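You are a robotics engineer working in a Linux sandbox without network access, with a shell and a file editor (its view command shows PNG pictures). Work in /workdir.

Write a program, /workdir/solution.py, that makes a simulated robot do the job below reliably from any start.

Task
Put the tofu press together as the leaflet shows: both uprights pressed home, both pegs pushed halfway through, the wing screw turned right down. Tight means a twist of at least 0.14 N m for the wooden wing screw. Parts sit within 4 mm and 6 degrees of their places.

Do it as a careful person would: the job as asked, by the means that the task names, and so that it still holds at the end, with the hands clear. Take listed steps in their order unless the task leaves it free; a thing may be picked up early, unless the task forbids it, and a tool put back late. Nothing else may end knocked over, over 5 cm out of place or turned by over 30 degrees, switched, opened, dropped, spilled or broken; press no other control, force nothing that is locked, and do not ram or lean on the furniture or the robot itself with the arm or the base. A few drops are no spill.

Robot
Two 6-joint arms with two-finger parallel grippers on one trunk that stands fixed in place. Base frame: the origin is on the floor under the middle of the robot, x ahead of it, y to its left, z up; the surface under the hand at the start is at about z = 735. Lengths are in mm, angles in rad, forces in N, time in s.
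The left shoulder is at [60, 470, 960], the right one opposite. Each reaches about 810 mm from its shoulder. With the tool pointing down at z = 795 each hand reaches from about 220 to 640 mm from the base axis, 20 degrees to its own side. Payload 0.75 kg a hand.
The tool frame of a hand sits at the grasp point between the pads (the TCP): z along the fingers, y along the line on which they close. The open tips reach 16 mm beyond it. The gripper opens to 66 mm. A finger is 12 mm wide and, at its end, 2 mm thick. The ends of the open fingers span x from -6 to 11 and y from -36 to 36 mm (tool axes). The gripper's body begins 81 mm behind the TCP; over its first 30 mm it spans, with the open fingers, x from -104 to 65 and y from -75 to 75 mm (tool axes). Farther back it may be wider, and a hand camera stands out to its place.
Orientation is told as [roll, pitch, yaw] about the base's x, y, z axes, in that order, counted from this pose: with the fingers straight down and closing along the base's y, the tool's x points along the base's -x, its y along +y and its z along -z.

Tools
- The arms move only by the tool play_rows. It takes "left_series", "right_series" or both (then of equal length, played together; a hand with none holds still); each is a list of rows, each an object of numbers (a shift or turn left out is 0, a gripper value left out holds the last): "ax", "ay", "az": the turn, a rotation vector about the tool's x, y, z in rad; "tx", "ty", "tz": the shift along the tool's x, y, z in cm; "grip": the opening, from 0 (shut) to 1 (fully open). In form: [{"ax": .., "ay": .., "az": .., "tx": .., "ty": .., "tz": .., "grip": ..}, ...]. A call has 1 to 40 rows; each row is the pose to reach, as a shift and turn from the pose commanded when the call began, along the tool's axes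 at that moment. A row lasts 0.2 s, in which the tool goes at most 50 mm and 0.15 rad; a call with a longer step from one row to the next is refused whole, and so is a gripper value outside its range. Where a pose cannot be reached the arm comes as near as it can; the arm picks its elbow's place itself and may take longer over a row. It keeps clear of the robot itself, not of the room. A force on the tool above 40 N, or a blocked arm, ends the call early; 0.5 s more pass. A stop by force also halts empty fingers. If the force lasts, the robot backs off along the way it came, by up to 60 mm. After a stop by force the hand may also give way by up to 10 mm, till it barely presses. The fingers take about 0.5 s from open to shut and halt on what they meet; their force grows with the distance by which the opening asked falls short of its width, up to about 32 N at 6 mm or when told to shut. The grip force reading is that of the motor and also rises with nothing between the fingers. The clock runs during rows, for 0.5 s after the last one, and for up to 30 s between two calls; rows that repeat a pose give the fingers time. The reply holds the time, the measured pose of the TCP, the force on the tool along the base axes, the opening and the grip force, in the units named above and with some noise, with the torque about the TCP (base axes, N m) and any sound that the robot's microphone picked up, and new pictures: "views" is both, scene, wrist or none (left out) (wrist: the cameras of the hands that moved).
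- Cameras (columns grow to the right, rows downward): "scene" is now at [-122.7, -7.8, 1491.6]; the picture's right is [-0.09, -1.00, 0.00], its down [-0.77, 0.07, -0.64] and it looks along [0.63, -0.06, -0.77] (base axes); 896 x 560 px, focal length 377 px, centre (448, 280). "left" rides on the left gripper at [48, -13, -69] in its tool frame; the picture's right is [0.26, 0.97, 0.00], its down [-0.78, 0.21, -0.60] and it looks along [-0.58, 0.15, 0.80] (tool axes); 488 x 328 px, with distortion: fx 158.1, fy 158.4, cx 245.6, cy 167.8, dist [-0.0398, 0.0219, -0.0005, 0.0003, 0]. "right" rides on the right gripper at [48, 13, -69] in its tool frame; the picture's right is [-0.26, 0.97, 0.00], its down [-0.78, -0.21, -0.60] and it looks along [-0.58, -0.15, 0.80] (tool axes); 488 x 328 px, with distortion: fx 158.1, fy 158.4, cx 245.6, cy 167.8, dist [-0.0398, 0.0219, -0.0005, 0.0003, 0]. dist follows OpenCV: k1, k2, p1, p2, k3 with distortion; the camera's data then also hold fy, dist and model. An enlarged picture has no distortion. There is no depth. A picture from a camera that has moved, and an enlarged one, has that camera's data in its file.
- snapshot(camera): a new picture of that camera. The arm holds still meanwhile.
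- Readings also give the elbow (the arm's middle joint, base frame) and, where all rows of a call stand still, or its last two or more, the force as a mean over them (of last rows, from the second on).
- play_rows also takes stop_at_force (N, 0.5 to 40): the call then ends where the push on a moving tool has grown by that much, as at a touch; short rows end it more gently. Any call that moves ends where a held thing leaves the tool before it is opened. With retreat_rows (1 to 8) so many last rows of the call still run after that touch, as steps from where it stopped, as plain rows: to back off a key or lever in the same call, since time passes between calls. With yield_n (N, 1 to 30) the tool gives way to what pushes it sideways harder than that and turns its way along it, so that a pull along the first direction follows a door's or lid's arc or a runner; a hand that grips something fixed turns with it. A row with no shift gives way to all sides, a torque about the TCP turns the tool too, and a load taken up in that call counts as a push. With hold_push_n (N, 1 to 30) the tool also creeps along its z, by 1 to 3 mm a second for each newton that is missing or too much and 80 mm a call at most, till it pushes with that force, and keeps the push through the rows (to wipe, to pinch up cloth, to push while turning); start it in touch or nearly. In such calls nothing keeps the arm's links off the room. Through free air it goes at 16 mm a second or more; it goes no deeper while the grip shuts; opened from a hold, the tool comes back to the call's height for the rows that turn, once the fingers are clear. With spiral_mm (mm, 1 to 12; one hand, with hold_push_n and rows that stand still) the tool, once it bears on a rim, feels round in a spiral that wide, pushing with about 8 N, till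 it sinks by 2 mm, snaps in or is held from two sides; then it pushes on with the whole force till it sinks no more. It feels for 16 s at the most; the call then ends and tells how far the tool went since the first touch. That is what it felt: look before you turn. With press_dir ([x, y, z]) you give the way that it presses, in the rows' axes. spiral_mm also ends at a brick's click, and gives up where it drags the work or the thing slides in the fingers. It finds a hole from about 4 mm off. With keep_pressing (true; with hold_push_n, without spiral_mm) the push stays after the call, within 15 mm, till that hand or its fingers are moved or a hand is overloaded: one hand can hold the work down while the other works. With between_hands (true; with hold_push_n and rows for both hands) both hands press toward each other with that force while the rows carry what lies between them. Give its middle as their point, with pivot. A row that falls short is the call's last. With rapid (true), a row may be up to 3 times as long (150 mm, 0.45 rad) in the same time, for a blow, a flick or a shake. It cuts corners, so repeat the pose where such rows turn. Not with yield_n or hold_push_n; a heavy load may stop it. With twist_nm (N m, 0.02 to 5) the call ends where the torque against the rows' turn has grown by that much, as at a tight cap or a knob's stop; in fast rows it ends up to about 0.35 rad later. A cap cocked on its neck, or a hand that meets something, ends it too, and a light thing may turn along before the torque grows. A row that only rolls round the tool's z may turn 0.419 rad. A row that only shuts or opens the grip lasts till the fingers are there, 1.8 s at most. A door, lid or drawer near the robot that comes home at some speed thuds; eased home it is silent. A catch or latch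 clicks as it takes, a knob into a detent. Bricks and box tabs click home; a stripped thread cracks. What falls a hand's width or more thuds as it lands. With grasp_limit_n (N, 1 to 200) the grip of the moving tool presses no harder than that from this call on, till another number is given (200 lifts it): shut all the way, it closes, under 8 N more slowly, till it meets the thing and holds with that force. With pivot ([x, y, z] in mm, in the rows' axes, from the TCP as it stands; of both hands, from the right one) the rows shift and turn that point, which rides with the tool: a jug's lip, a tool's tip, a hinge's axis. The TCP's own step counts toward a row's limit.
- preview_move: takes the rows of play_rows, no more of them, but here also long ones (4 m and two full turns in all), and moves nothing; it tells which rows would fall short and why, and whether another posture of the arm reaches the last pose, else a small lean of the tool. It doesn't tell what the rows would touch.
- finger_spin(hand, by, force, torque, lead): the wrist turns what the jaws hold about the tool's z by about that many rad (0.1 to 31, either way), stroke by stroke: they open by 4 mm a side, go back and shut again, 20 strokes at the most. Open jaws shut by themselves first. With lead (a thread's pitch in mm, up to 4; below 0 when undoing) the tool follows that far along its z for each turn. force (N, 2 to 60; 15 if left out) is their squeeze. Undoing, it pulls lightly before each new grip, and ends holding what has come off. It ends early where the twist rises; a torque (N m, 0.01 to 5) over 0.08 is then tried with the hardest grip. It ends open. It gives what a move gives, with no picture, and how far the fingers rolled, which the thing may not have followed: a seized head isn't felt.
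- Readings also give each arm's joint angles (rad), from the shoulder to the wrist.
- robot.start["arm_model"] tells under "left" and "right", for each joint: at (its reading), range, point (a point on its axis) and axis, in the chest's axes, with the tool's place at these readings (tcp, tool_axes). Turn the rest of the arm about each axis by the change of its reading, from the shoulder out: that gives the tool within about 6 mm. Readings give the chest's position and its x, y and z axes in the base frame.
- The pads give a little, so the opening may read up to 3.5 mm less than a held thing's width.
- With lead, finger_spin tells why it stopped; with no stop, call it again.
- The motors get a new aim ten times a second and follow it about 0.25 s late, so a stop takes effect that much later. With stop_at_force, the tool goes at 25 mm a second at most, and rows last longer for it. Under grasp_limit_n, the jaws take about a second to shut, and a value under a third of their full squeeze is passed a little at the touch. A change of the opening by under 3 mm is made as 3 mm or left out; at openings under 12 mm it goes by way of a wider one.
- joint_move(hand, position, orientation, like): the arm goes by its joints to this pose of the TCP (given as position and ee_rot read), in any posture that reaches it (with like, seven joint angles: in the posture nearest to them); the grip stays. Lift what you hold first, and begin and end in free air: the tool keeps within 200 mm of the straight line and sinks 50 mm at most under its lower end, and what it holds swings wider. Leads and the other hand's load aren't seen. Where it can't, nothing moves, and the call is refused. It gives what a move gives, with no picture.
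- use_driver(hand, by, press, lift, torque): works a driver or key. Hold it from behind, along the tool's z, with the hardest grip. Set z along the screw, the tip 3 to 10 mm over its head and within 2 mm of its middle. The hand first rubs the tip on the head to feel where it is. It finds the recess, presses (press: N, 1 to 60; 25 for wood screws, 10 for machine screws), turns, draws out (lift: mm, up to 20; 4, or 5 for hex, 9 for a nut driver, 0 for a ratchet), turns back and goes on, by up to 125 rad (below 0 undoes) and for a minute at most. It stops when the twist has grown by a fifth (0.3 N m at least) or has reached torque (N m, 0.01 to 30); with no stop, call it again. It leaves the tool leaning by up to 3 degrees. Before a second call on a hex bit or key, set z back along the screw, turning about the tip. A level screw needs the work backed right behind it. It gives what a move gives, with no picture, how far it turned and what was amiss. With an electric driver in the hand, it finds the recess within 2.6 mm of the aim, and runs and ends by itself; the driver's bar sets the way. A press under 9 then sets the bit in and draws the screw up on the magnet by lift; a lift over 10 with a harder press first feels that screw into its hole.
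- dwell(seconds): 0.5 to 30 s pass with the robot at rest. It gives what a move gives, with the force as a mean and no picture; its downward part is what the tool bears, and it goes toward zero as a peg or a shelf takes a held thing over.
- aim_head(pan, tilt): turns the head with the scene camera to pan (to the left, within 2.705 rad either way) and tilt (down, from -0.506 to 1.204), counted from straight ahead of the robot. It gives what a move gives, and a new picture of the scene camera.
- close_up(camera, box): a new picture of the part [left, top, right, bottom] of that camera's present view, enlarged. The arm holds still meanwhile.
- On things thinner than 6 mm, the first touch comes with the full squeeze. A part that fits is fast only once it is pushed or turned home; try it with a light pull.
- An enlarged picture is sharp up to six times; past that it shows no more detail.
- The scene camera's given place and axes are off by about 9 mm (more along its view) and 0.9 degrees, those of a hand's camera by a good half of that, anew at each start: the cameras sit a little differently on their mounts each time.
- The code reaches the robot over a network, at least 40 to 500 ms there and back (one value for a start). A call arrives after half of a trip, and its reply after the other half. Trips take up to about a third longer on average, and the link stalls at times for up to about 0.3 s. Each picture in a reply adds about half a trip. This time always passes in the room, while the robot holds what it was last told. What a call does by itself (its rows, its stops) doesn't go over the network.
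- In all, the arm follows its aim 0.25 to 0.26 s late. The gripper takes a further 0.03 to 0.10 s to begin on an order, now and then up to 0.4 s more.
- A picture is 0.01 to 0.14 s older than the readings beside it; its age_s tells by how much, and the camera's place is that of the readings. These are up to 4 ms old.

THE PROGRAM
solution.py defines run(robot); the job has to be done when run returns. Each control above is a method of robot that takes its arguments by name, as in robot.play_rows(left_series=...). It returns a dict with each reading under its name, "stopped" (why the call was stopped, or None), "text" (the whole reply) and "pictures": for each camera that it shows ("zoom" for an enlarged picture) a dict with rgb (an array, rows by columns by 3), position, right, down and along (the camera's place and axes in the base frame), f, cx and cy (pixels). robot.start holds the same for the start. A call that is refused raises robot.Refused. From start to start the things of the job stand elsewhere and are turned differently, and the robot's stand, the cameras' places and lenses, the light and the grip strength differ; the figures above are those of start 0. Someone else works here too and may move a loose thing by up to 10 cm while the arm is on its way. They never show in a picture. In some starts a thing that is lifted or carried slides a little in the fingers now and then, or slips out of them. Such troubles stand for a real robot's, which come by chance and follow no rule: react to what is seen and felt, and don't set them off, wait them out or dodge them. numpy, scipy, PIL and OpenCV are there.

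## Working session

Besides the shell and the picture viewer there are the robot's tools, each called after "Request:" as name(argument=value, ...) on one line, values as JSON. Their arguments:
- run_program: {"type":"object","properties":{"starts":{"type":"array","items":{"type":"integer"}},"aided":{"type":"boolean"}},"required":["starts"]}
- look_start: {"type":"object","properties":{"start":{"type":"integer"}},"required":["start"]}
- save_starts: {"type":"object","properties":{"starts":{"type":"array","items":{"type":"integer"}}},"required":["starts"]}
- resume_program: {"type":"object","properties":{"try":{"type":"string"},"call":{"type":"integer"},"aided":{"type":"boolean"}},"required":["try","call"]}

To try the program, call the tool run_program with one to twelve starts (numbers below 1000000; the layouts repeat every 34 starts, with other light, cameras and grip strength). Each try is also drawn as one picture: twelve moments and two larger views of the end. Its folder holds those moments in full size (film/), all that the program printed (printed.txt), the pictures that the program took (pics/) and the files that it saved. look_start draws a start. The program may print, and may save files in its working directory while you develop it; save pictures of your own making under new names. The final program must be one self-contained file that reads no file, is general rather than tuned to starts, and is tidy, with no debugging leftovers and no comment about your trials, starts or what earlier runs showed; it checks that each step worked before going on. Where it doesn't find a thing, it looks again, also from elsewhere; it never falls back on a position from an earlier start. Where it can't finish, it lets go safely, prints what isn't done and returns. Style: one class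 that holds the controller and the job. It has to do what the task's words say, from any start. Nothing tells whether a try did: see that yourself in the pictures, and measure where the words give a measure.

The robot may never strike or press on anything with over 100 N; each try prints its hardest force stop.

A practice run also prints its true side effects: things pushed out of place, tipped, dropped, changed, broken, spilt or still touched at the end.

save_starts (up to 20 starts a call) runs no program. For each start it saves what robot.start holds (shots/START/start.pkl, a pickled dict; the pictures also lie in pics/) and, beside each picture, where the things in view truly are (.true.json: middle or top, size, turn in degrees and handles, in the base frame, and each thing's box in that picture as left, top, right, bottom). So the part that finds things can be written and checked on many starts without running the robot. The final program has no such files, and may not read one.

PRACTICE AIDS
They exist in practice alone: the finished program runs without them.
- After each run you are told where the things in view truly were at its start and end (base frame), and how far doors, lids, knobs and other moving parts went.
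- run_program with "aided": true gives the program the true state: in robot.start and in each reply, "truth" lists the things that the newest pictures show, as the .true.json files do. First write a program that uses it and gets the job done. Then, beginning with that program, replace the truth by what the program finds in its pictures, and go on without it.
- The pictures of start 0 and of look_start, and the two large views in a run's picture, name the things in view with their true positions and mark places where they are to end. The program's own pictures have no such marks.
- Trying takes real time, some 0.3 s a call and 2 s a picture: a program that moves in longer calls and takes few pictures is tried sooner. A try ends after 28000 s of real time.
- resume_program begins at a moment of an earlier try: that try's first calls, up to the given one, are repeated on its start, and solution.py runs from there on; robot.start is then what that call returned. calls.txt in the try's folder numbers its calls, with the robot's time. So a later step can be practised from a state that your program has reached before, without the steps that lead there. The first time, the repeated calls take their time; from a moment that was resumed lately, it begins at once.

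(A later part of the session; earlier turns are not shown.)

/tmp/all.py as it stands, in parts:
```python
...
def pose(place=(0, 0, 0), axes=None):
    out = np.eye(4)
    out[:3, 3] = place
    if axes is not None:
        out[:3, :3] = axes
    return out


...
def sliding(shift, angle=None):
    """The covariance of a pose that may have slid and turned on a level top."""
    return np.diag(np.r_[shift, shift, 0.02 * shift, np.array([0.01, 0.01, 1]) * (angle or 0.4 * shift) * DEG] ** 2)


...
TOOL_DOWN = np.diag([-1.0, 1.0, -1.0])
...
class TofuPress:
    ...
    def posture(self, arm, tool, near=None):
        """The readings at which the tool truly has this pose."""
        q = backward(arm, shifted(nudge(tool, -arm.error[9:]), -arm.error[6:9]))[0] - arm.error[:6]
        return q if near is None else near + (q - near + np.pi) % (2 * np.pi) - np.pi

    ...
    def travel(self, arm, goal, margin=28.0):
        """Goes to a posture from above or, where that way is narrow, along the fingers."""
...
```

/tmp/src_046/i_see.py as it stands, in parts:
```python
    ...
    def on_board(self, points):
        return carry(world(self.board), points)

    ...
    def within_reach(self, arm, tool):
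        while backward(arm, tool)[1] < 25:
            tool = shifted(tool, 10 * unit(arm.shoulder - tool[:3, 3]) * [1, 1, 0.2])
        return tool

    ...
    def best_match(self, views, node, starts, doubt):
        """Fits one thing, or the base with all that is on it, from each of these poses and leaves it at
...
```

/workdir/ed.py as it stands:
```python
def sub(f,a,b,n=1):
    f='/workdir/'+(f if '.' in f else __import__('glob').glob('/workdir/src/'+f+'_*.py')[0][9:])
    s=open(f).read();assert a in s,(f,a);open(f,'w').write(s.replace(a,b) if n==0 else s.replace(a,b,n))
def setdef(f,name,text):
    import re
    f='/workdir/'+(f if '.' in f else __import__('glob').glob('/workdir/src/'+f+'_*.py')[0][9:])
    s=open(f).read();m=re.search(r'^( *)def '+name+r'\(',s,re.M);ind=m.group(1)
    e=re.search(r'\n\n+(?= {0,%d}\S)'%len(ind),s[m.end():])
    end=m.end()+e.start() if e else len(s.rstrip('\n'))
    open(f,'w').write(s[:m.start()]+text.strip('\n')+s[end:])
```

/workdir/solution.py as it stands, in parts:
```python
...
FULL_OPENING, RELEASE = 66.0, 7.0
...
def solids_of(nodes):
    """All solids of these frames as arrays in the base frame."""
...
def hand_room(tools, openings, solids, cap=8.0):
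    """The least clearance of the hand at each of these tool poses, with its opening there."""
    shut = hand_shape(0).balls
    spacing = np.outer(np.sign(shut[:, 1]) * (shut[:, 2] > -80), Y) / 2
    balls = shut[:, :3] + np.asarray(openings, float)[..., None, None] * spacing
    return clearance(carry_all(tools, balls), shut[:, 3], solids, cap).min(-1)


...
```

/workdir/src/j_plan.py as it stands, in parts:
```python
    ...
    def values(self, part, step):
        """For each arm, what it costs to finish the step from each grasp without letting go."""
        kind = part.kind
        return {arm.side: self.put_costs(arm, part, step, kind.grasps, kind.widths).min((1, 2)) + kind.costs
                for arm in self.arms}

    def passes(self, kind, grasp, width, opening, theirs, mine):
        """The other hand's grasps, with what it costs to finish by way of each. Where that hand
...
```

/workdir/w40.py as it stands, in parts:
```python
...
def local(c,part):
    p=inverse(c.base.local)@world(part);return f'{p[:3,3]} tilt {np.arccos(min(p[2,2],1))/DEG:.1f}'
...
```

Request:
resume_program(try="044_start261", call=306)

```text
start 261: the program ran to its end; ended at 758 s after 111 calls; force stops 0; side effects: none; picture: runs/047_start261/film.png
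truly, at the start (base frame, mm): long mould side middle [525.0, 270.0, 780.0], turned -90.0 degrees; short mould side middle [410.0, 270.0, 777.0], turned -90.0 degrees; locking peg middle [285.0, -230.0, 761.0], turned -90.0 degrees; long mould side middle [470.0, 270.0, 780.0], turned -90.0 degrees; short mould side middle [355.0, 270.0, 777.0], turned -90.0 degrees; locking peg middle [285.0, -285.0, 761.0], turned -90.0 degrees; pressing plate middle [404.0, -261.0, 766.0], turned -90.0 degrees; pressure block middle [236.0, -414.0, 775.0], turned -77.0 degrees; press beam middle [518.0, -335.0, 759.0], turned -90.0 degrees; press upright middle [240.0, 415.0, 760.0], turned 103.0 degrees; press upright middle [205.0, 333.0, 755.0], turned 173.0 degrees; wooden wing screw middle [388.0, -478.0, 762.0], turned -1.0 degrees; tea cloth middle [663.0, 405.0, 754.0], its own corners [[698.0, 460.0, 736.0], [685.0, 341.0, 736.0], [648.0, 419.0, 776.0], [651.0, 518.0, 736.0]], 24% lying open; six-dot tile middle [453.0, 660.0, 740.0], turned 1.0 degrees; one-dot tile middle [422.0, 660.0, 740.0], turned 1.0 degrees; six-dot tile middle [483.0, 660.0, 740.0], turned 1.0 degrees
truly, at the end (base frame, mm): long mould side middle [390.0, -30.0, 798.0], turned -90.0 degrees; short mould side middle [441.0, -96.0, 801.0], turned -180.0 degrees; locking peg middle [285.0, -230.0, 761.0], turned -90.0 degrees; long mould side middle [491.0, -30.0, 798.0], turned -90.0 degrees; short mould side middle [441.0, 35.0, 801.0], turned -180.0 degrees; locking peg middle [285.0, -285.0, 761.0], turned -90.0 degrees; pressing plate middle [439.0, -30.0, 790.0], turned 90.0 degrees; pressure block middle [439.0, -30.0, 809.0], turned 82.0 degrees; press beam middle [518.0, -335.0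, 759.0], turned -90.0 degrees; press upright middle [441.0, 78.0, 824.0], turned 90.0 degrees; press upright middle [441.0, -138.0, 824.0], turned -90.0 degrees; wooden wing screw middle [388.0, -478.0, 762.0], turned -1.0 degrees; tofu press base middle [441.0, -30.0, 759.0], turned -90.0 degrees; tofu press board middle [390.0, -30.0, 753.0], turned -90.0 degrees; tofu press leaflet middle [710.0, -30.0, 868.0], turned -90.0 degrees; four-dot tile middle [300.0, 660.0, 740.0], turned -1.0 degrees
0 all 0.83 base 0.95 0.2/0.0 | tool 0.3/0.1 | upright 0.2/0.1 0.91
   SOUND 342 heard: snap
 held left upright: out -1.0 lag -0.9 aside 0.7 askew 0.3
  look 346 all 0.84 base 0.94 0.4/0.0 | tool 0.2/0.2 | upright 1.0/0.5 0.92
 DONE left upright: out -0.4 lag -0.3 aside 0.3 askew 0.3
== ck 346  t=612.6 real=119
## right upright
right upright: no upright is in sight that could be taken
== ck 346 trouble t=612.6 real=119
  best_match 351 base 0.82
  find 351 upright NONE
  look 354 all 0.75 base 0.90 0.7/0.3 | tool 0.7/0.1
  find 357 upright [200.2 342.8 753.9] [-0.2  1.  -0.1] 0.92
  plan upright left cost 39.4 way 22 direct False w32.0 pad [  0.   0. -38.] tilt 50 (0.6s)
  look 363 all 0.93 base 0.00 0.0/0.0 | tool 1.0/0.2 | upright 2.1/0.5 0.94
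  look 366 all 0.93 base 0.00 0.0/0.0 | tool 0.4/0.1 | upright 0.2/0.0 0.94
  grasp 369 left w32.0 gap 31.0 F28.5 tilt 42
  look 374 all 0.94 base 0.00 0.0/0.0 | tool 0.9/0.1 | upright 5.7/3.5 0.96
  meet cost 8.0 w32.0 pad [ 0.  0. -6.] at [299.9 -28.4 883.6] (0.4s)
  look 381 all 0.83 base 0.92 0.2/0.2 | tool 0.6/0.2 | tool 0.8/0.2 | upright 0.7/0.4 0.93
  look 385 all 0.84 base 0.91 0.1/0.0 | tool 0.3/0.0 | tool 0.0/0.0 | upright 0.1/0.1 0.94
  grasp 388 right w32.0 gap 31.0 F27.7 tilt 35
== ck 392 fetched t=717.2 real=268
  look 395 all 0.85 base 0.98 0.1/0.0 | tool 0.7/0.2 | upright 0.6/0.8 0.94
  settle 397 x2 False tol 0.5 miss 1.9
  look 399 all 0.85 base 0.99 0.0/0.0 | tool 0.5/0.2 | upright 0.1/0.2 0.94
  feed 404 21.4/0.6 17.1/0.6 13.7/0.1 10.4/0.6 F [-3.2 -1.6  3.6]
  look 406 all 0.84 base 0.96 0.2/0.1 | tool 0.3/0.2 | upright 0.1/0.2 0.94
  feed 408 10.5/0.3 1.6/0.4 1.3/0.6 F [-7.8 -3.8  8.8]
  look 410 all 0.85 base 0.92 0.4/0.0 | tool 0.3/0.1 | upright 0.1/0.2 0.93
   SOUND 413 heard: snap
 held right upright: out 0.1 lag 0.2 aside 0.2 askew 0.4
  look 417 all 0.86 base 0.96 0.3/0.0 | tool 0.5/0.3 | upright 1.0/0.5 0.94
 DONE right upright: out 0.9 lag 1.0 aside 0.4 askew 0.3
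== ck 417  t=756.9 real=336
 END far long side: out -0.8 lag -0.5 aside 0.4 askew 0.4
 END near long side: out -1.0 lag -0.8 aside 0.9 askew 0.2
 END left short side: out -0.8 lag -0.7 aside 0.3 askew 0.7
 END right short side: out -0.6 lag -0.5 aside 0.8 askew 0.5
 END plate: out -0.7 lag 0.1 aside 1.1 askew 0.9
 END block: out -1.6 lag -1.5 aside 0.5 askew 0.2
 END left upright: out -0.4 lag -0.3 aside 0.3 askew 0.3
 END right upright: out 0.9 lag 1.0 aside 0.4 askew 0.3
base [442.  -19.5 771. ] 0.3 t=756.9 calls 417 real=336
```

```bash
cd /workdir && python3 build.py && wc -l solution.py && python3 -c "import ast;ast.parse(open('solution.py').read())" && awk 'length>120' solution.py | wc -l && grep -nE "open\(|dev\.py|truth|pickle|import " solution.py | head -30; cat build.py
```

```text
2465 solution.py
6
5:from functools import lru_cache
6:from types import SimpleNamespace as Record
8:import cv2
9:import numpy as np
10:from scipy.ndimage import minimum_filter1d
11:from scipy.spatial.transform import Rotation
import glob,sys
s=''.join(open(f).read() for f in sorted(glob.glob('/workdir/src/[a-j]_*.py'))+sorted(glob.glob('/workdir/src/[l-m]_*.py')))
if len(sys.argv)>1: s+='\n\n'+open('/workdir/harness.py').read()+'\n'+open(sys.argv[1]).read()
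open('/workdir/solution.py','w').write(s)
```

```bash
cd /workdir && wc -l src/*; sed -n 1,60p solution.py
```

```text
      0 src/__pycache__
     81 src/a_math.py
     99 src/b_shape.py
    190 src/c_parts.py
    299 src/d_vision.py
     72 src/e_arm.py
    139 src/f_plan.py
     48 src/g_find.py
    271 src/h_arm.py
    398 src/i_see.py
    231 src/j_plan.py
    424 src/l_job.py
    213 src/m_run.py
   2465 total
"""Puts the tofu press together with two arms, guided by the head and hand cameras.

Lengths are in mm and angles in rad. A pose is a 4 x 4 matrix in the base frame.
"""
from functools import lru_cache
from types import SimpleNamespace as Record

import cv2
import numpy as np
from scipy.ndimage import minimum_filter1d
from scipy.spatial.transform import Rotation

X, Y, Z = np.eye(3)
DEG = np.pi / 180


def unit(v):
    v = np.asarray(v, float)
    return v / np.maximum(np.linalg.norm(v, axis=-1, keepdims=True), 1e-12)


def turn(vector):
    return Rotation.from_rotvec(vector).as_matrix()


def turn_of(matrix):
    return Rotation.from_matrix(matrix).as_rotvec()


def pose(place=(0, 0, 0), axes=None):
    out = np.eye(4)
    out[:3, 3] = place
    if axes is not None:
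        out[:3, :3] = axes
    return out


def inverse(a):
    return pose(-a[:3, :3].T @ a[:3, 3], a[:3, :3].T)


def carry(a, points):
    return np.asarray(points, float) @ a[:3, :3].T + a[:3, 3]


def nudge(a, step):
    """The pose shifted by step[:3] and turned about its own origin by step[3:], in outer axes."""
    return pose(a[:3, 3] + step[:3], turn(step[3:]) @ a[:3, :3])


def shifted(a, shift):
    return pose(a[:3, 3] + shift, a[:3, :3])


def gap(a, b):
    """The step that nudge takes from pose a to pose b."""
    return np.r_[b[:3, 3] - a[:3, 3], turn_of(b[:3, :3] @ a[:3, :3].T)]


def length(v):wc: src/__pycache__: Is a directory
```

```bash
cd /workdir && awk 'length>120 {print FILENAME": "FNR": "$0}' src/*.py; grep -nE "^class |^def " solution.py | wc -l; grep -nE "^class " solution.py; grep -nE "^def " solution.py | cut -c1-70 | tr '\n' ';'
```

```text
src/i_see.py: 96:         self.travel(arm, self.posture(arm, self.within_reach(arm, pose(self.on_board((-90, 150 * side, 250)), TOOL_DOWN))))
src/i_see.py: 282:         for kind in (kinds.beam, kinds.long, kinds.short, kinds.plate, kinds.upright, kinds.block, kinds.screw, kinds.peg):
src/j_plan.py: 60:         room = hand_room(np.concatenate([tools, self.trunk.local @ read], 1), openings, solids_of([self.trunk]), 20.0).min(1)
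src/j_plan.py: 137:         takes, costs = self.passes(kind, grasp, part.width, part.width + RELEASE, values[taker.side], values[giver.side])
src/j_plan.py: 184:         spots = chance.choice(middles, count) + chance.standard_normal((count, 3)) * chance.choice((40, 150), (count, 1))
src/m_run.py: 28:             share = self.best_match(views, self.base, [start, self.base.local.copy()], sliding(shift, min(0.5 * shift, 12)))
84
931:class Trouble(Exception):
935:class TofuPress:
17:def unit(v):;22:def turn(vector):;26:def turn_of(matrix):;30:def pose(place=(0, 0, 0), axes=None):;38:def inverse(a):;42:def carry(a, points):;46:def nudge(a, step):;51:def shifted(a, shift):;55:def gap(a, b):;60:def length(v):;64:def heading(a):;69:def spread(shift, angle):;74:def level_net(xs, ys, level, step):;79:def cross_matrix(v):;88:def new_shape():;92:def add_edge(shape, a, b, first, second, radius=0.0, weight=1.0, st;102:def add_solid(shape, low, high, axes=np.eye(3), round_=False):;107:def add_prism(shape, outline, low, high, radius, axes=np.eye(3), e;124:def oblong(low, high):;128:def add_box(shape, low, high, radius, ends=(1, 1), solid=True, wei;134:def add_slot(shape, centre, half, up=1, weight=1.0):;141:def add_circle(shape, centre, normal, radius, rounding=0.0, hole=F;151:def add_rod(shape, radius, low, high, rounding=0.0, ends=(1, 1), c;164:def finished(shape):;192:def board_shape():;210:def table_shape(fronts):;222:def base_shape():;231:def side_shape(half, height, notch, floor, holes, rows):;250:def plate_shape():;257:def block_shape():;266:def upright_shape():;276:def beam_shape():;286:def peg_shape():;295:def screw_shape():;317:def finger_section(z, opening):;325:def hand_shape(opening):;358:def link_shape(radius, span):;364:def trunk_shape(shoulders):;378:def frame(local, parent=None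, shape=None, name=""):;382:def world(node):;386:def attach(node, parent):;392:def among(node, nodes):;396:def sliding(shift, angle=None):;401:def pivoting(part, pivot, shifts, angles):;408:def swinging(part, shift, angle):;413:def lineage(node):;417:def camera_pose(picture):;422:def new_view(picture, eye):;431:def project(view, points, eye=None):;437:def ray_to_level(view, pixels, level):;445:def solids_of(nodes):;455:def hidden(points, eye, solids, grow):;481:def outline_of(shape, eye):;503:def visible_edges(view, node, solids, margin=1.0):;519:def sample(image, pixels):;530:def find_edges(edges, reach):;553:def edge_rows(edges, free):;571:def fit(views, things, blockers, beliefs, reaches=(4, 2.5, 1.5, 1.;611:def slope_maps(view, blur):;629:def edge_score(view, blur, pixels, normal):;638:def search(views, things, blockers, node, covariance, tries=1500):;676:def read_pose(reply, side):;681:def about(axis, angle):;691:def arm_geometry(model, chest):;702:def forward(arm, q):;719:def jacobian(arm, q):;724:def backward(arm, tool, flip=False):;746:def clearance(points, radii, solids, cap=30.0):;771:def carry_all(poses, points):;775:def hand_room(tools, openings, solids, cap=8.0):;783:def backed(tools, distance):;788:def manner(angle=0.0, short=0.0, play=np.inf, slack=0.0, cost=0.0);801:def opening_for(kind, way):;806:def round_pinches(levels, width, cost):;810:def new_kind(name, shape, pinches, rests, twins=2, pale=False):;833:def tilted(rolls, tilts):;838:def peg_kind():;848:def kinds_of_part():;885:def silhouette(view, nodes, grow=0):;898:def sweep(view, shape, turns, places, wood, known):;922:def overlap(view, node, wood, known):;2464:def run(robot):;
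```

```bash
cd /workdir && cat src/m_run.py
```

```text
    # ------------------------------------------------------------ after trouble

    def forget(self, part):
        if part.step:
            part.step.part = None
        self.parts = [other for other in self.parts if other is not part]

    def back_out(self, arm, step):
        """Draws a held part out of its place, or away from whatever else it is near."""
        misfit = self.misfit(arm.held, step)
        if misfit.aside < 15 and misfit.out < step.entry + 15:
            self.slide(arm, shifted(arm.tool.local, (misfit.out - step.entry - 20) * self.way_in(step)), 5.0)
        else:
            self.withdraw(arm)

    def sits_well(self, arm):
        """Finds how a part now sits in the fingers, which it may have swung in; tells whether it could."""
        part = arm.held
        views = [self.picture(eye, self.outline(part), 30) for eye in (arm.eye, self.head)]
        swings = [pose(PAD, turn(angle * DEG * Y)) @ pose(-PAD) @ part.local for angle in (0, -25, 25, -55, 55)]
        return self.best_match(views, part, swings, swinging(part, 6, 10)) > 0.58 and self.holds_firmly(arm)

    def review_base(self, views):
        """Seeks the base, more and more widely, till it matches well."""
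        start, best = self.base.local.copy(), (0.5, None)
        for shift in (2, 7, 15, 35, 60):
            share = self.best_match(views, self.base, [start, self.base.local.copy()], sliding(shift, min(0.5 * shift, 12)))
            if share > best[0] + 0.03:
                best = (share, self.base.local)
            if share > 0.76:
                break
        self.base.local = start if best[1] is None else best[1]
        if best[1] is None:
            raise Trouble("the base is not in sight")

    def review_place(self, step):
        """Looks whether a step's part is in its place, whatever was believed."""
        part = step.part or self.new_part(step.kind, step.home)
        if not step.part:
            part.parent, part.home = self.base, step.home
            self.parts.append(part)
        outs = {step.lasts[0], self.misfit(part, step).out if step.part else step.lasts[-1]}
        yaws = range(0, 180, 30) if step.kind is self.kinds.screw else [0]
        starts = [part.local] + [inverse(self.base.local) @ self.goal(step, out) @ pose(axes=turn(yaw * DEG * Z))
                                 for yaw in yaws for out in outs]
        views = [self.picture(self.head, self.outline(part), 25)]
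        if self.best_match(views, part, starts, self.wandering(part, 5, 10)) > (0.62 if step.part else 0.7):
            part.step, step.part = step, part
            part.home = min(step.home @ part.kind.twins, key=lambda home: length(gap(home, part.local)[3:]))
        else:
            self.forget(part)

    def review(self, views, step):
        """Checks the loose parts against these pictures, and seeks those that are gone. One that was
        on its way in and is found nowhere else for certain may have dropped into its place."""
        for part in [part for part in self.parts if part.parent is None]:
            start, doubt = part.local.copy(), part.doubt + self.wandering(part, 1.5, 2)
            result = self.match(views, [part], [part], [start], [doubt])
            part.local, part.doubt = start, doubt
            if result.seen(part) > 8 and result.share(part) < 0.5:
                self.forget(part)
        empty_handed = not any(arm.held for arm in self.arms)
        if empty_handed and step.part:
            self.review_place(step)
        self.find_parts(views)
        doubtful = [part for part in self.parts if part.kind is step.kind and not part.step
                    and (part.merit < 0.55 or self.on_base(part))]
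        if empty_handed and step.begun and not step.part and (doubtful or self.missing(step.kind)):
            self.review_place(step)
            if self.missing(step.kind) < 0:
                self.forget(min(doubtful, key=lambda part: part.merit))

    def recover(self, step, thorough):
        """Frees the hands and looks at everything anew. When thorough, or where the step's part is
        not found, that is also done from above with the hands' cameras."""
        for arm in sorted(self.arms, key=lambda arm: bool(arm.held)):
            if arm.held and arm.held.step:
                self.let_go(arm)
            elif arm.held and arm.opening < 2.5:
                self.forget(arm.held)
                arm.held = None
            if arm.held:
                arm.held.width = min(arm.held.width, arm.opening + 2)
                self.back_out(arm, step)
                if not self.sits_well(arm) or thorough:
                    self.lay_aside(arm, step)
            else:
                self.withdraw(arm)
                self.park(arm)
        views = self.survey()
        self.review_base(views)
        self.review(views, step)
        for arm in self.arms:
            if not any(hand.held for hand in self.arms) and (thorough or self.missing(step.kind)):
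                self.review(self.overlook(arm), step)
                self.park(arm)

    # ------------------------------------------------------------ the job

    def prepare(self):
        """Finds the kit and its parts, and learns how far off the arms' readings are."""
        self.lay_out_steps()
        for arm in self.arms:
            self.sync(arm, self.rest_pose(arm))
        views = self.find_kit(0.0, 0.85) or self.find_kit(0.12, 0.75) or self.find_kit(-0.12, 0.95)
        if not views:
            raise Trouble("the press's base was not found")
        self.find_parts(views)
        self.note_clutter(views)
        for arm in self.arms:
            self.calibrate(arm)
            self.park(arm)

    def complete(self, step):
        """Does what is left to do of a step, and checks that its part is home."""
        kind, kinds, arms = step.kind, self.kinds, []
        if not step.part:
            self.sounds, arms = [], [self.fetch(step)]
            self.put(arms[0], step)
            if kind is kinds.upright:
                self.press(arms[0], step, world(step.part)[:3, 3], 23)
            if kind is kinds.block:
                self.centre(arms[0], step)
            self.let_go(arms[0])
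            if among(kind, (kinds.short, kinds.plate)) and self.misfit(step.part, step).out > 4:
                self.follow_fall(arms[0], step)
        part = step.part
        for mends in range(4):
            if kind is kinds.peg:
                if arms:
                    self.park(arms.pop())
                self.bed_in(step)
            if self.look_at(arms, part, step).share(part) < 0.62 and (arms or kind is kinds.peg):
                raise Trouble(f"the {part.name} is not clearly seen in its place")
            misfit = self.misfit(part, step)
            if misfit.aside > 4.5 or misfit.askew > 15 * DEG or misfit.lag > step.entry - 1.5:
                break
            if kind is kinds.screw:
                return self.wind_down(step)
            near = abs(misfit.out if kind is kinds.peg else misfit.lag) < 2.0 + 0.4 * mends and misfit.askew < 5 * DEG
            if near and (kind is not kinds.upright or self.snapped() or mends > 1):
                return
            if mends < 3 and (kind is kinds.peg or misfit.lag > -2):
                arms = [self.push_through(step) if kind is kinds.peg else self.tamp(step)]
            elif arms:
                self.park(arms.pop())
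        attach(part, None)
        part.step = step.part = None
        raise Trouble(f"the {part.name} does not sit in its place")

    def carry_out(self, step):
        self.failures, step.done = [], False
        for attempt in range(10):
            try:
                if attempt:
                    self.recover(step, attempt % 4 == 0)
                self.complete(step)
                step.done = True
                return
            except (Trouble, self.robot.Refused) as trouble:
                print(f"{step.name}: {trouble}")
        raise Trouble(f"the {step.name} could not be fitted")

    def clear_hands(self):
        """Lets go of whatever is held, safely, and takes the arms out of the way."""
        for arm in sorted(self.arms, key=lambda arm: bool(arm.held)):
            try:
                if arm.held and arm.held.step:
                    self.let_go(arm)
                elif arm.held and arm.opening > 2.5:
                    arm.held.width = arm.opening
                    step = next(step for step in self.steps if not step.done)
                    self.back_out(arm, step)
                    self.lay_aside(arm, step)
                arm.held = None
                self.withdraw(arm)
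                self.park(arm)
            except (Trouble, self.robot.Refused) as trouble:
                print(trouble)

    def last_look(self):
        """Checks, with the hands clear, that the parts that can be seen have stayed in their places."""
        parts = [step.part for step in self.steps if step.done]
        for part in parts:
            part.doubt = part.doubt + self.wandering(part, 1.0, 1.0)
        seen = self.look([], parts, np.vstack([self.outline(part) for part in parts]))
        for part in parts:
            misfit = self.misfit(part, part.step)
            if seen.seen(part) > 8 and (seen.share(part) < 0.3 or np.hypot(misfit.out, misfit.aside) > 4):
                part.step.done = False

    def run(self):
        try:
            self.prepare()
            for step in self.steps:
                self.carry_out(step)
            self.clear_hands()
            for step in self.steps:
                if step.kind is self.kinds.peg:
                    self.carry_out(step)
            self.clear_hands()
            self.last_look()
        except (Trouble, self.robot.Refused) as trouble:
            print(trouble)
            if self.base:
                self.clear_hands()
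        left = [step.name for step in self.steps if not step.done]
        print("Not done: " + ", ".join(left) if left else "The tofu press is put together.")


def run(robot):
    TofuPress(robot).run()
```

```bash
cd /workdir && cat > /tmp/e1.py <<'EOF'
from ed import *
sub('i', """        self.travel(arm, self.posture(arm, self.within_reach(arm, pose(self.on_board((-90, 150 * side, 250)), TOOL_DOWN))))""",
"""        station = self.within_reach(arm, pose(self.on_board((-90, 150 * side, 250)), TOOL_DOWN))
        self.travel(arm, self.posture(arm, station))""")
sub('m', """            share = self.best_match(views, self.base, [start, self.base.local.copy()], sliding(shift, min(0.5 * shift, 12)))""",
"""            doubt = sliding(shift, min(0.5 * shift, 12))
            share = self.best_match(views, self.base, [start, self.base.local.copy()], doubt)""")
EOF
python3 /tmp/e1.py 2>&1 | tail -3; sed -n 90,100p src/i_see.py; sed -n 280,286p src/i_see.py; sed -n 54,63p src/j_plan.py; sed -n 135,139p src/j_plan.py; sed -n 182,186p src/j_plan.py
```

```text
                for s in (1, -1)]

    def overlook(self, arm):
        """Pictures of an arm's side of the table from above, by its hand's camera."""
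        side = np.sign(arm.shoulder[1])
        self.grip(arm, FULL_OPENING)
        station = self.within_reach(arm, pose(self.on_board((-90, 150 * side, 250)), TOOL_DOWN))
        self.travel(arm, self.posture(arm, station))
        self.look([arm], [], self.outline(self.base), head=False)
        return [self.picture(arm.eye, self.on_board([(x, y * side, BOARD_TOP) for x in (-190, 160) for y in span]))
                for span in ((-40, 240), (200, 480))]
    def find_parts(self, views):
        """Seeks whatever parts are not accounted for, the large ones first."""
        kinds = self.kinds
        for kind in (kinds.beam, kinds.long, kinds.short, kinds.plate, kinds.upright, kinds.block, kinds.screw, kinds.peg):
            for _ in range(self.missing(kind)):
                part = self.find(kind, views)
                if part:
        return np.stack(costs, -1)

    def guard_costs(self, arm, tools, openings):
        """What it costs to come near the robot's body, which it guards by its own readings, in each run
        of tool poses. That counts for more with each grasp that has failed."""
        read = forward(arm, backward(arm, pose(-arm.error[6:9]) @ tools)[0] - arm.error[:6])[0]
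        room = hand_room(np.concatenate([tools, self.trunk.local @ read], 1), openings, solids_of([self.trunk]), 20.0).min(1)
        return np.where(room > -7, (20 - room) ** 2 / 70 * (1 + len(self.failures)), np.inf)

    def pick_costs(self, arm, part, way):
        kind, taker, grasp = part.kind, self.other(giver), inverse(part.local)
        values = self.values(part, step)
        takes, costs = self.passes(kind, grasp, part.width, part.width + RELEASE, values[taker.side], values[giver.side])
        chance = np.random.default_rng(1)
        places = np.tile(np.eye(4), (5000, 1, 1))
        tilts = chance.standard_normal((count, 3)) * chance.choice((0, 0, 0.25, 0.7), (count, 1))
        middles = np.array([carry(inverse(self.board.local), world(part)[:3, 3]), (-150, 0, 0)])
        spots = chance.choice(middles, count) + chance.standard_normal((count, 3)) * chance.choice((40, 150), (count, 1))
        places = np.tile(np.eye(4), (count, 1, 1))
        places[:, :3, :3] = turn(chance.uniform(-np.pi, np.pi, (count, 1)) * Z) @ turn(tilts) @ rests @ twins
```

```bash
cd /workdir && cat > /tmp/e2.py <<'EOF'
from ed import *
sub('i', """        for kind in (kinds.beam, kinds.long, kinds.short, kinds.plate, kinds.upright, kinds.block, kinds.screw, kinds.peg):
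""", """        large = (kinds.beam, kinds.long, kinds.short, kinds.plate, kinds.upright)
        for kind in (*large, kinds.block, kinds.screw, kinds.peg):
""")
sub('j', """        room = hand_room(np.concatenate([tools, self.trunk.local @ read], 1), openings, solids_of([self.trunk]), 20.0).min(1)
""", """        tools = np.concatenate([tools, self.trunk.local @ read], 1)
        room = hand_room(tools, openings, solids_of([self.trunk]), 20.0).min(1)
""")
sub('j', """        takes, costs = self.passes(kind, grasp, part.width, part.width + RELEASE, values[taker.side], values[giver.side])
""", """        opening = part.width + RELEASE
        takes, costs = self.passes(kind, grasp, part.width, opening, values[taker.side], values[giver.side])
""")
sub('j', """        spots = chance.choice(middles, count) + chance.standard_normal((count, 3)) * chance.choice((40, 150), (count, 1))
""", """        spots = chance.choice(middles, count)
        spots += chance.standard_normal((count, 3)) * chance.choice((40, 150), (count, 1))
""")
EOF
python3 /tmp/e2.py 2>&1 | tail -3; python3 build.py; awk 'length>120' solution.py | wc -l; sed -n 130,160p src/j_plan.py; python3 - <<'EOF'
import ast,re
s=open('/workdir/solution.py').read()
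t=ast.parse(s)
names=[n.name for n in ast.walk(t) if isinstance(n,(ast.FunctionDef,ast.ClassDef))]
for n in t.body:
    if isinstance(n,ast.Assign):
        for x in n.targets:
            names+= [e.id for e in ast.walk(x) if isinstance(e,ast.Name)]
for n in names:
    if len(re.findall(r'\b'+n+r'\b',s))<2: print('unused',n)
print([ (i+1,l.strip()) for i,l in enumerate(s.split('\n')) if '#' in l])
EOF
```

```text
0
                        costs = self.passes(kind, kind.grasps[k], kind.widths[k], kind.openings[k], theirs, mine)[1]
                        options.append(Record(arm=arm, index=k, way=way, cost=start + costs.min(), direct=False))
        return min(options, key=lambda option: option.cost)

    def plan_meeting(self, giver, part, step):
        """The other hand's grasp, and a pose of the part at which both arms are at ease; or None."""
        kind, taker, grasp = part.kind, self.other(giver), inverse(part.local)
        values = self.values(part, step)
        opening = part.width + RELEASE
        takes, costs = self.passes(kind, grasp, part.width, opening, values[taker.side], values[giver.side])
        chance = np.random.default_rng(1)
        places = np.tile(np.eye(4), (5000, 1, 1))
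        places[:, :3, :3] = Rotation.from_quat(chance.standard_normal((5000, 4))).as_matrix()
        places[:, :3, 3] = chance.uniform((280, -90, SURFACE + 110), (460, 90, SURFACE + 240), (5000, 3))
        gives = np.stack([places @ grasp, backed(places @ grasp, 45)], 1)
        overhang = np.maximum(self.on_board((-180, 0, 0))[0] - places[:, 0, 3], 0)
        ease = self.strain(giver, gives) + (places[:, 2, 3] - SURFACE - 110) / 80 + overhang / 40
        places, gives, ease = (v[np.isfinite(ease)] for v in (places, gives, ease))
        solids, best = self.obstacles(without=[part]), None
        for k in np.argsort(costs)[:5]:
            if not np.isfinite(costs[k]):
                break
            tools = np.stack([backed(places @ kind.grasps[takes[k]], d) for d in (0, 45, 80)], 1)
            total = costs[k] + 0.6 * (ease + self.strain(taker, tools))
            some = np.argsort(total)[:250]
            room = np.minimum(hand_room(np.concatenate([tools[some], gives[some]], 1), 50.0, solids, 30.0).min(1),
                              clearance(carry_all(places[some], kind.shape.skin), 0, solids).min(1))
            total = np.where(room >= 27, total[some], np.inf)
            if np.isfinite(total.min()) and (best is None or total.min() < best.cost):
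                best = Record(cost=total.min(), index=takes[k], place=places[some[total.argmin()]])
        return best
unused __init__
[(83, '# ---------------------------------------------------------------- shapes'), (84, '# A shape is a list of edge samples, which are matched to pictures, and of solids, which hide'), (85, '# things and must not be hit. An edge sample is: point on the axis of the rounding, tangent, the'), (86, '# normals of the two faces, rounding radius, weight, and side (non-zero on a round flank).'), (183, '# ---------------------------------------------------------------- the kit'), (184, "# Kit axes: the origin is the middle of the base's top, x away from the robot, y along the base."), (309, "# ---------------------------------------------------------------- the robot's own shapes"), (372, '# ---------------------------------------------------------------- fitting shapes to pictures'), (373, '# Cameras and things are frames: a pose relative to a parent frame, with a prior belief.'), (671, '# ---------------------------------------------------------------- arm geometry'), (744, '# ---------------------------------------------------------------- room to move, and ways to hold'), (883, '# ---------------------------------------------------------------- finding loose things'), (951, '# ------------------------------------------------------------ where the arms truly are'), (952, "# An arm's error is 6 joint offsets, a shift of its shoulder and a 6-fold local remainder."), (1026, '# ------------------------------------------------------------ moving'), (1201, '# ------------------------------------------------------------ seeing'), (1601, '# ------------------------------------------------------------ planning'), (1835, '# ------------------------------------------------------------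 taking and passing'), (1963, '# ------------------------------------------------------------ setting in'), (2152, '# ------------------------------------------------------------ the wing screw'), (2259, '# ------------------------------------------------------------ after trouble'), (2357, '# ------------------------------------------------------------ the job')]
```

Request:
run_program(starts=[278,285,288,290])

```text
start 278: the program ran to its end; ended at 1485 s after 874 calls; force stops 0; side effects: none; picture: runs/048_start278/film.png
truly, at the start (base frame, mm): long mould side middle [575.0, 270.0, 780.0], turned -90.0 degrees; short mould side middle [460.0, 270.0, 777.0], turned -90.0 degrees; locking peg middle [335.0, -230.0, 761.0], turned -90.0 degrees; long mould side middle [520.0, 270.0, 780.0], turned -90.0 degrees; short mould side middle [405.0, 270.0, 777.0], turned -90.0 degrees; locking peg middle [335.0, -285.0, 761.0], turned -90.0 degrees; pressing plate middle [461.0, -309.0, 766.0], turned -179.0 degrees; pressure block middle [503.0, -448.0, 775.0], turned 48.0 degrees; press beam middle [568.0, -335.0, 759.0], turned -90.0 degrees; press upright middle [330.0, 384.0, 760.0], turned -172.0 degrees; press upright middle [253.0, 276.0, 755.0], turned -180.0 degrees; wooden wing screw middle [325.0, -354.0, 762.0], turned -113.0 degrees; tofu press board middle [440.0, -30.0, 753.0], turned -90.0 degrees; tofu press base middle [490.0, -30.0, 759.0], turned -90.0 degrees; tofu press leaflet middle [750.0, -40.0, 868.0], turned -92.0 degrees; tea cloth middle [713.0, 405.0, 754.0], its own corners [[748.0, 460.0, 736.0], [735.0, 341.0, 736.0], [698.0, 419.0, 776.0], [701.0, 518.0, 736.0]], 24% lying open
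truly, at the end (base frame, mm): long mould side middle [439.0, -30.0, 798.0], turned -91.0 degrees; short mould side middle [489.0, -95.0, 801.0], turned 179.0 degrees; locking peg middle [490.0, 78.0, 876.0], turned 90.0 degrees; long mould side middle [540.0, -31.0, 798.0], turned -90.0 degrees; short mould side middle [489.0, 35.0, 801.0], turned -1.0 degrees; locking peg middle [490.0, -138.0, 876.0], turned -90.0 degrees; pressing plate middle [491.0, -30.0, 790.0], turned -90.0 degrees; pressure block middle [491.0, -30.0, 809.0], turned 118.0 degrees; press beam middle [489.0, -31.0, 859.0], turned -91.0 degrees; press upright middle [490.0, 78.0, 824.0], turned 89.0 degrees; press upright middle [488.0, -138.0, 824.0], turned 90.0 degrees; wooden wing screw middle [489.0, -31.0, 873.0], turned 105.0 degrees; five-dot tile middle [289.0, 660.0, 740.0], turned 0.0 degrees; one-bamboo tile middle [319.0, 660.0, 740.0], turned 0.0 degrees; six-dot tile middle [258.0, 660.0, 740.0], turned -1.0 degrees; four-dot tile middle [350.0, 660.0, 740.0], turned -1.0 degrees
plate: the plate is not where it was
right upright: the fingers missed the upright
right upright: the fingers missed the upright
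right upright: the fingers missed the upright
The tofu press is put together.

start 285: the program ran to its end; ended at 923 s after 516 calls; force stops 0; side effects: none; picture: runs/048_start285/film.png
truly, at the start (base frame, mm): long mould side middle [625.0, 220.0, 780.0], turned -90.0 degrees; short mould side middle [510.0, 220.0, 777.0], turned -90.0 degrees; locking peg middle [385.0, -280.0, 761.0], turned -90.0 degrees; long mould side middle [570.0, 220.0, 780.0], turned -90.0 degrees; short mould side middle [455.0, 220.0, 777.0], turned -90.0 degrees; locking peg middle [385.0, -335.0, 761.0], turned -90.0 degrees; pressing plate middle [500.0, -354.0, 766.0], turned 84.0 degrees; pressure block middle [488.0, -511.0, 775.0], turned -115.0 degrees; press beam middle [608.0, -444.0, 759.0], turned -98.0 degrees; press upright middle [460.0, 372.0, 760.0], turned 80.0 degrees; press upright middle [306.0, 252.0, 754.0], turned 179.0 degrees; wooden wing screw middle [426.0, -496.0, 762.0], turned 87.0 degrees; tofu press board middle [490.0, -80.0, 753.0], turned -90.0 degrees; tofu press base middle [540.0, -80.0, 759.0], turned -90.0 degrees
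truly, at the end (base frame, mm): long mould side middle [485.0, -77.0, 798.0], turned -90.0 degrees; short mould side middle [510.0, 220.0, 777.0], turned -90.0 degrees; locking peg middle [385.0, -280.0, 761.0], turned -90.0 degrees; long mould side middle [592.0, -77.0, 798.0], turned -91.0 degrees; short mould side middle [533.0, -12.0, 816.0], turned 0.0 degrees; locking peg middle [385.0, -335.0, 761.0], turned -90.0 degrees; pressing plate middle [500.0, -354.0, 766.0], turned 84.0 degrees; pressure block middle [488.0, -511.0, 775.0], turned -115.0 degrees; press beam middle [608.0, -444.0, 759.0], turned -98.0 degrees; press upright middle [461.0, 372.0, 760.0], turned 80.0 degrees; press upright middle [306.0, 252.0, 754.0], turned 180.0 degrees; wooden wing screw middle [427.0, -496.0, 762.0], turned 87.0 degrees; six-dot tile middle [308.0, 610.0, 740.0], turned -1.0 degrees; seven-dot tile middle [278.0, 610.0, 740.0], turned 0.0 degrees; five-dot tile middle [339.0, 610.0, 740.0], turned 0.0 degrees; nine-dot tile middle [248.0, 610.0, 740.0], turned 0.0 degrees
left short side: the short side does not sit in its place
left short side: the short side does not sit in its place
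left short side: the short side does not sit in its place
left short side: the short side is not clearly seen in its place
left short side: the short side is not clearly seen in its place
left short side: the short side is not clearly seen in its place
left short side: the short side does not sit in its place
left short side: the short side is not clearly seen in its place
left short side: the short side does not sit in its place
left short side: the short side does not sit in its place
the left short side could not be fitted
Not done: left short side, right short side, plate, block, left upright, right upright, beam, left peg, right peg, wing screw

start 288: the program ran to its end; ended at 1497 s after 880 calls; force stops 0; side effects: none; picture: runs/048_start288/film.png
truly, at the start (base frame, mm): long mould side middle [575.0, 320.0, 780.0], turned -90.0 degrees; short mould side middle [460.0, 320.0, 777.0], turned -90.0 degrees; locking peg middle [335.0, -180.0, 761.0], turned -90.0 degrees; long mould side middle [520.0, 320.0, 780.0], turned -90.0 degrees; short mould side middle [405.0, 320.0, 777.0], turned -90.0 degrees; locking peg middle [335.0, -235.0, 761.0], turned -90.0 degrees; pressing plate middle [455.0, -225.0, 766.0], turned -90.0 degrees; pressure block middle [404.0, -320.0, 775.0], turned 96.0 degrees; press beam middle [563.0, -261.0, 759.0], turned 101.0 degrees; press upright middle [459.0, 420.0, 760.0], turned 5.0 degrees; press upright middle [247.0, 364.0, 753.0], turned -180.0 degrees; wooden wing screw middle [422.0, -421.0, 762.0], turned -23.0 degrees; tofu press board middle [440.0, 20.0, 753.0], turned -90.0 degrees; tofu press base middle [490.0, 20.0, 759.0], turned -90.0 degrees; tofu press leaflet middle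 [760.0, 20.0, 868.0], turned -90.0 degrees
truly, at the end (base frame, mm): long mould side middle [434.0, 15.0, 798.0], turned -91.0 degrees; short mould side middle [483.0, -50.0, 801.0], turned 0.0 degrees; locking peg middle [487.0, 123.0, 876.0], turned 89.0 degrees; long mould side middle [535.0, 15.0, 798.0], turned -91.0 degrees; short mould side middle [485.0, 80.0, 801.0], turned 179.0 degrees; locking peg middle [484.0, -94.0, 876.0], turned 88.0 degrees; pressing plate middle [486.0, 17.0, 790.0], turned -91.0 degrees; pressure block middle [485.0, 18.0, 809.0], turned 175.0 degrees; press beam middle [485.0, 14.0, 859.0], turned 89.0 degrees; press upright middle [483.0, -93.0, 824.0], turned 90.0 degrees; press upright middle [486.0, 123.0, 824.0], turned 89.0 degrees; wooden wing screw middle [485.0, 14.0, 873.0], turned 104.0 degrees; five-dot tile middle [289.0, 710.0, 740.0], turned 0.0 degrees; one-bamboo tile middle [320.0, 710.0, 740.0], turned 0.0 degrees; six-dot tile middle [259.0, 710.0, 740.0], turned -1.0 degrees; four-dot tile middle [350.0, 710.0, 740.0], turned -1.0 degrees
The tofu press is put together.

start 290: the program ran to its end; ended at 1354 s after 790 calls; force stops 0; side effects: none; picture: runs/048_start290/film.png
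truly, at the start (base frame, mm): long mould side middle [575.0, 270.0, 780.0], turned -90.0 degrees; short mould side middle [460.0, 270.0, 777.0], turned -90.0 degrees; locking peg middle [335.0, -230.0, 761.0], turned -90.0 degrees; long mould side middle [520.0, 270.0, 780.0], turned -90.0 degrees; short mould side middle [405.0, 270.0, 777.0], turned -90.0 degrees; locking peg middle [335.0, -285.0, 761.0], turned -90.0 degrees; pressing plate middle [455.0, -275.0, 766.0], turned -90.0 degrees; pressure block middle [393.0, -377.0, 775.0], turned 17.0 degrees; press beam middle [568.0, -335.0, 759.0], turned -90.0 degrees; press upright middle [359.0, 400.0, 760.0], turned 174.0 degrees; press upright middle [274.0, 309.0, 760.0], turned 170.0 degrees; wooden wing screw middle [485.0, -479.0, 762.0], turned -24.0 degrees; tofu press board middle [440.0, -30.0, 753.0], turned -90.0 degrees; tofu press base middle [490.0, -30.0, 759.0], turned -90.0 degrees; tofu press leaflet middle [749.0, -16.0, 868.0], turned -92.0 degrees
truly, at the end (base frame, mm): long mould side middle [436.0, -31.0, 798.0], turned -91.0 degrees; short mould side middle [487.0, 34.0, 801.0], turned 0.0 degrees; locking peg middle [489.0, 76.0, 876.0], turned 90.0 degrees; long mould side middle [536.0, -32.0, 798.0], turned -91.0 degrees; short mould side middle [484.0, -97.0, 801.0], turned 179.0 degrees; locking peg middle [486.0, -139.0, 876.0], turned -91.0 degrees; pressing plate middle [486.0, -33.0, 790.0], turned -90.0 degrees; pressure block middle [486.0, -32.0, 809.0], turned 122.0 degrees; press beam middle [486.0, -31.0, 859.0], turned -91.0 degrees; press upright middle [485.0, -140.0, 824.0], turned 90.0 degrees; press upright middle [488.0, 76.0, 824.0], turned 89.0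 degrees; wooden wing screw middle [486.0, -31.0, 873.0], turned 103.0 degrees; five-dot tile middle [289.0, 660.0, 740.0], turned 0.0 degrees; one-bamboo tile middle [319.0, 660.0, 740.0], turned 0.0 degrees; six-dot tile middle [258.0, 660.0, 740.0], turned -1.0 degrees; four-dot tile middle [350.0, 660.0, 740.0], turned -1.0 degrees
The tofu press is put together.
```

```bash
cd /workdir; ls runs/048_start285 runs/048_start285/film; ls runs/048_start285/pics | wc -l; cat runs/048_start285/printed.txt | head -30; head -5 runs/048_start285/calls.txt | cut -c1-300
```

```text
runs/048_start285:
calls.txt
film
film.png
pics
printed.txt
solution.py

runs/048_start285/film:
00_0s.png
01_40s.png
02_77s.png
03_100s.png
04_145s.png
05_210s.png
06_300s.png
07_415s.png
08_578s.png
09_683s.png
10_806s.png
11_923s.png
422
left short side: the short side does not sit in its place
left short side: the short side does not sit in its place
left short side: the short side does not sit in its place
left short side: the short side is not clearly seen in its place
left short side: the short side is not clearly seen in its place
left short side: the short side is not clearly seen in its place
left short side: the short side does not sit in its place
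left short side: the short side is not clearly seen in its place
left short side: the short side does not sit in its place
left short side: the short side does not sit in its place
the left short side could not be fitted
Not done: left short side, right short side, plate, block, left upright, right upright, beam, left peg, right peg, wing screw
1 3.7 s joint_move
2 6.3 s joint_move
3 7.6 s aim_head
4 8.7 s close_up
5 9.1 s close_up
```

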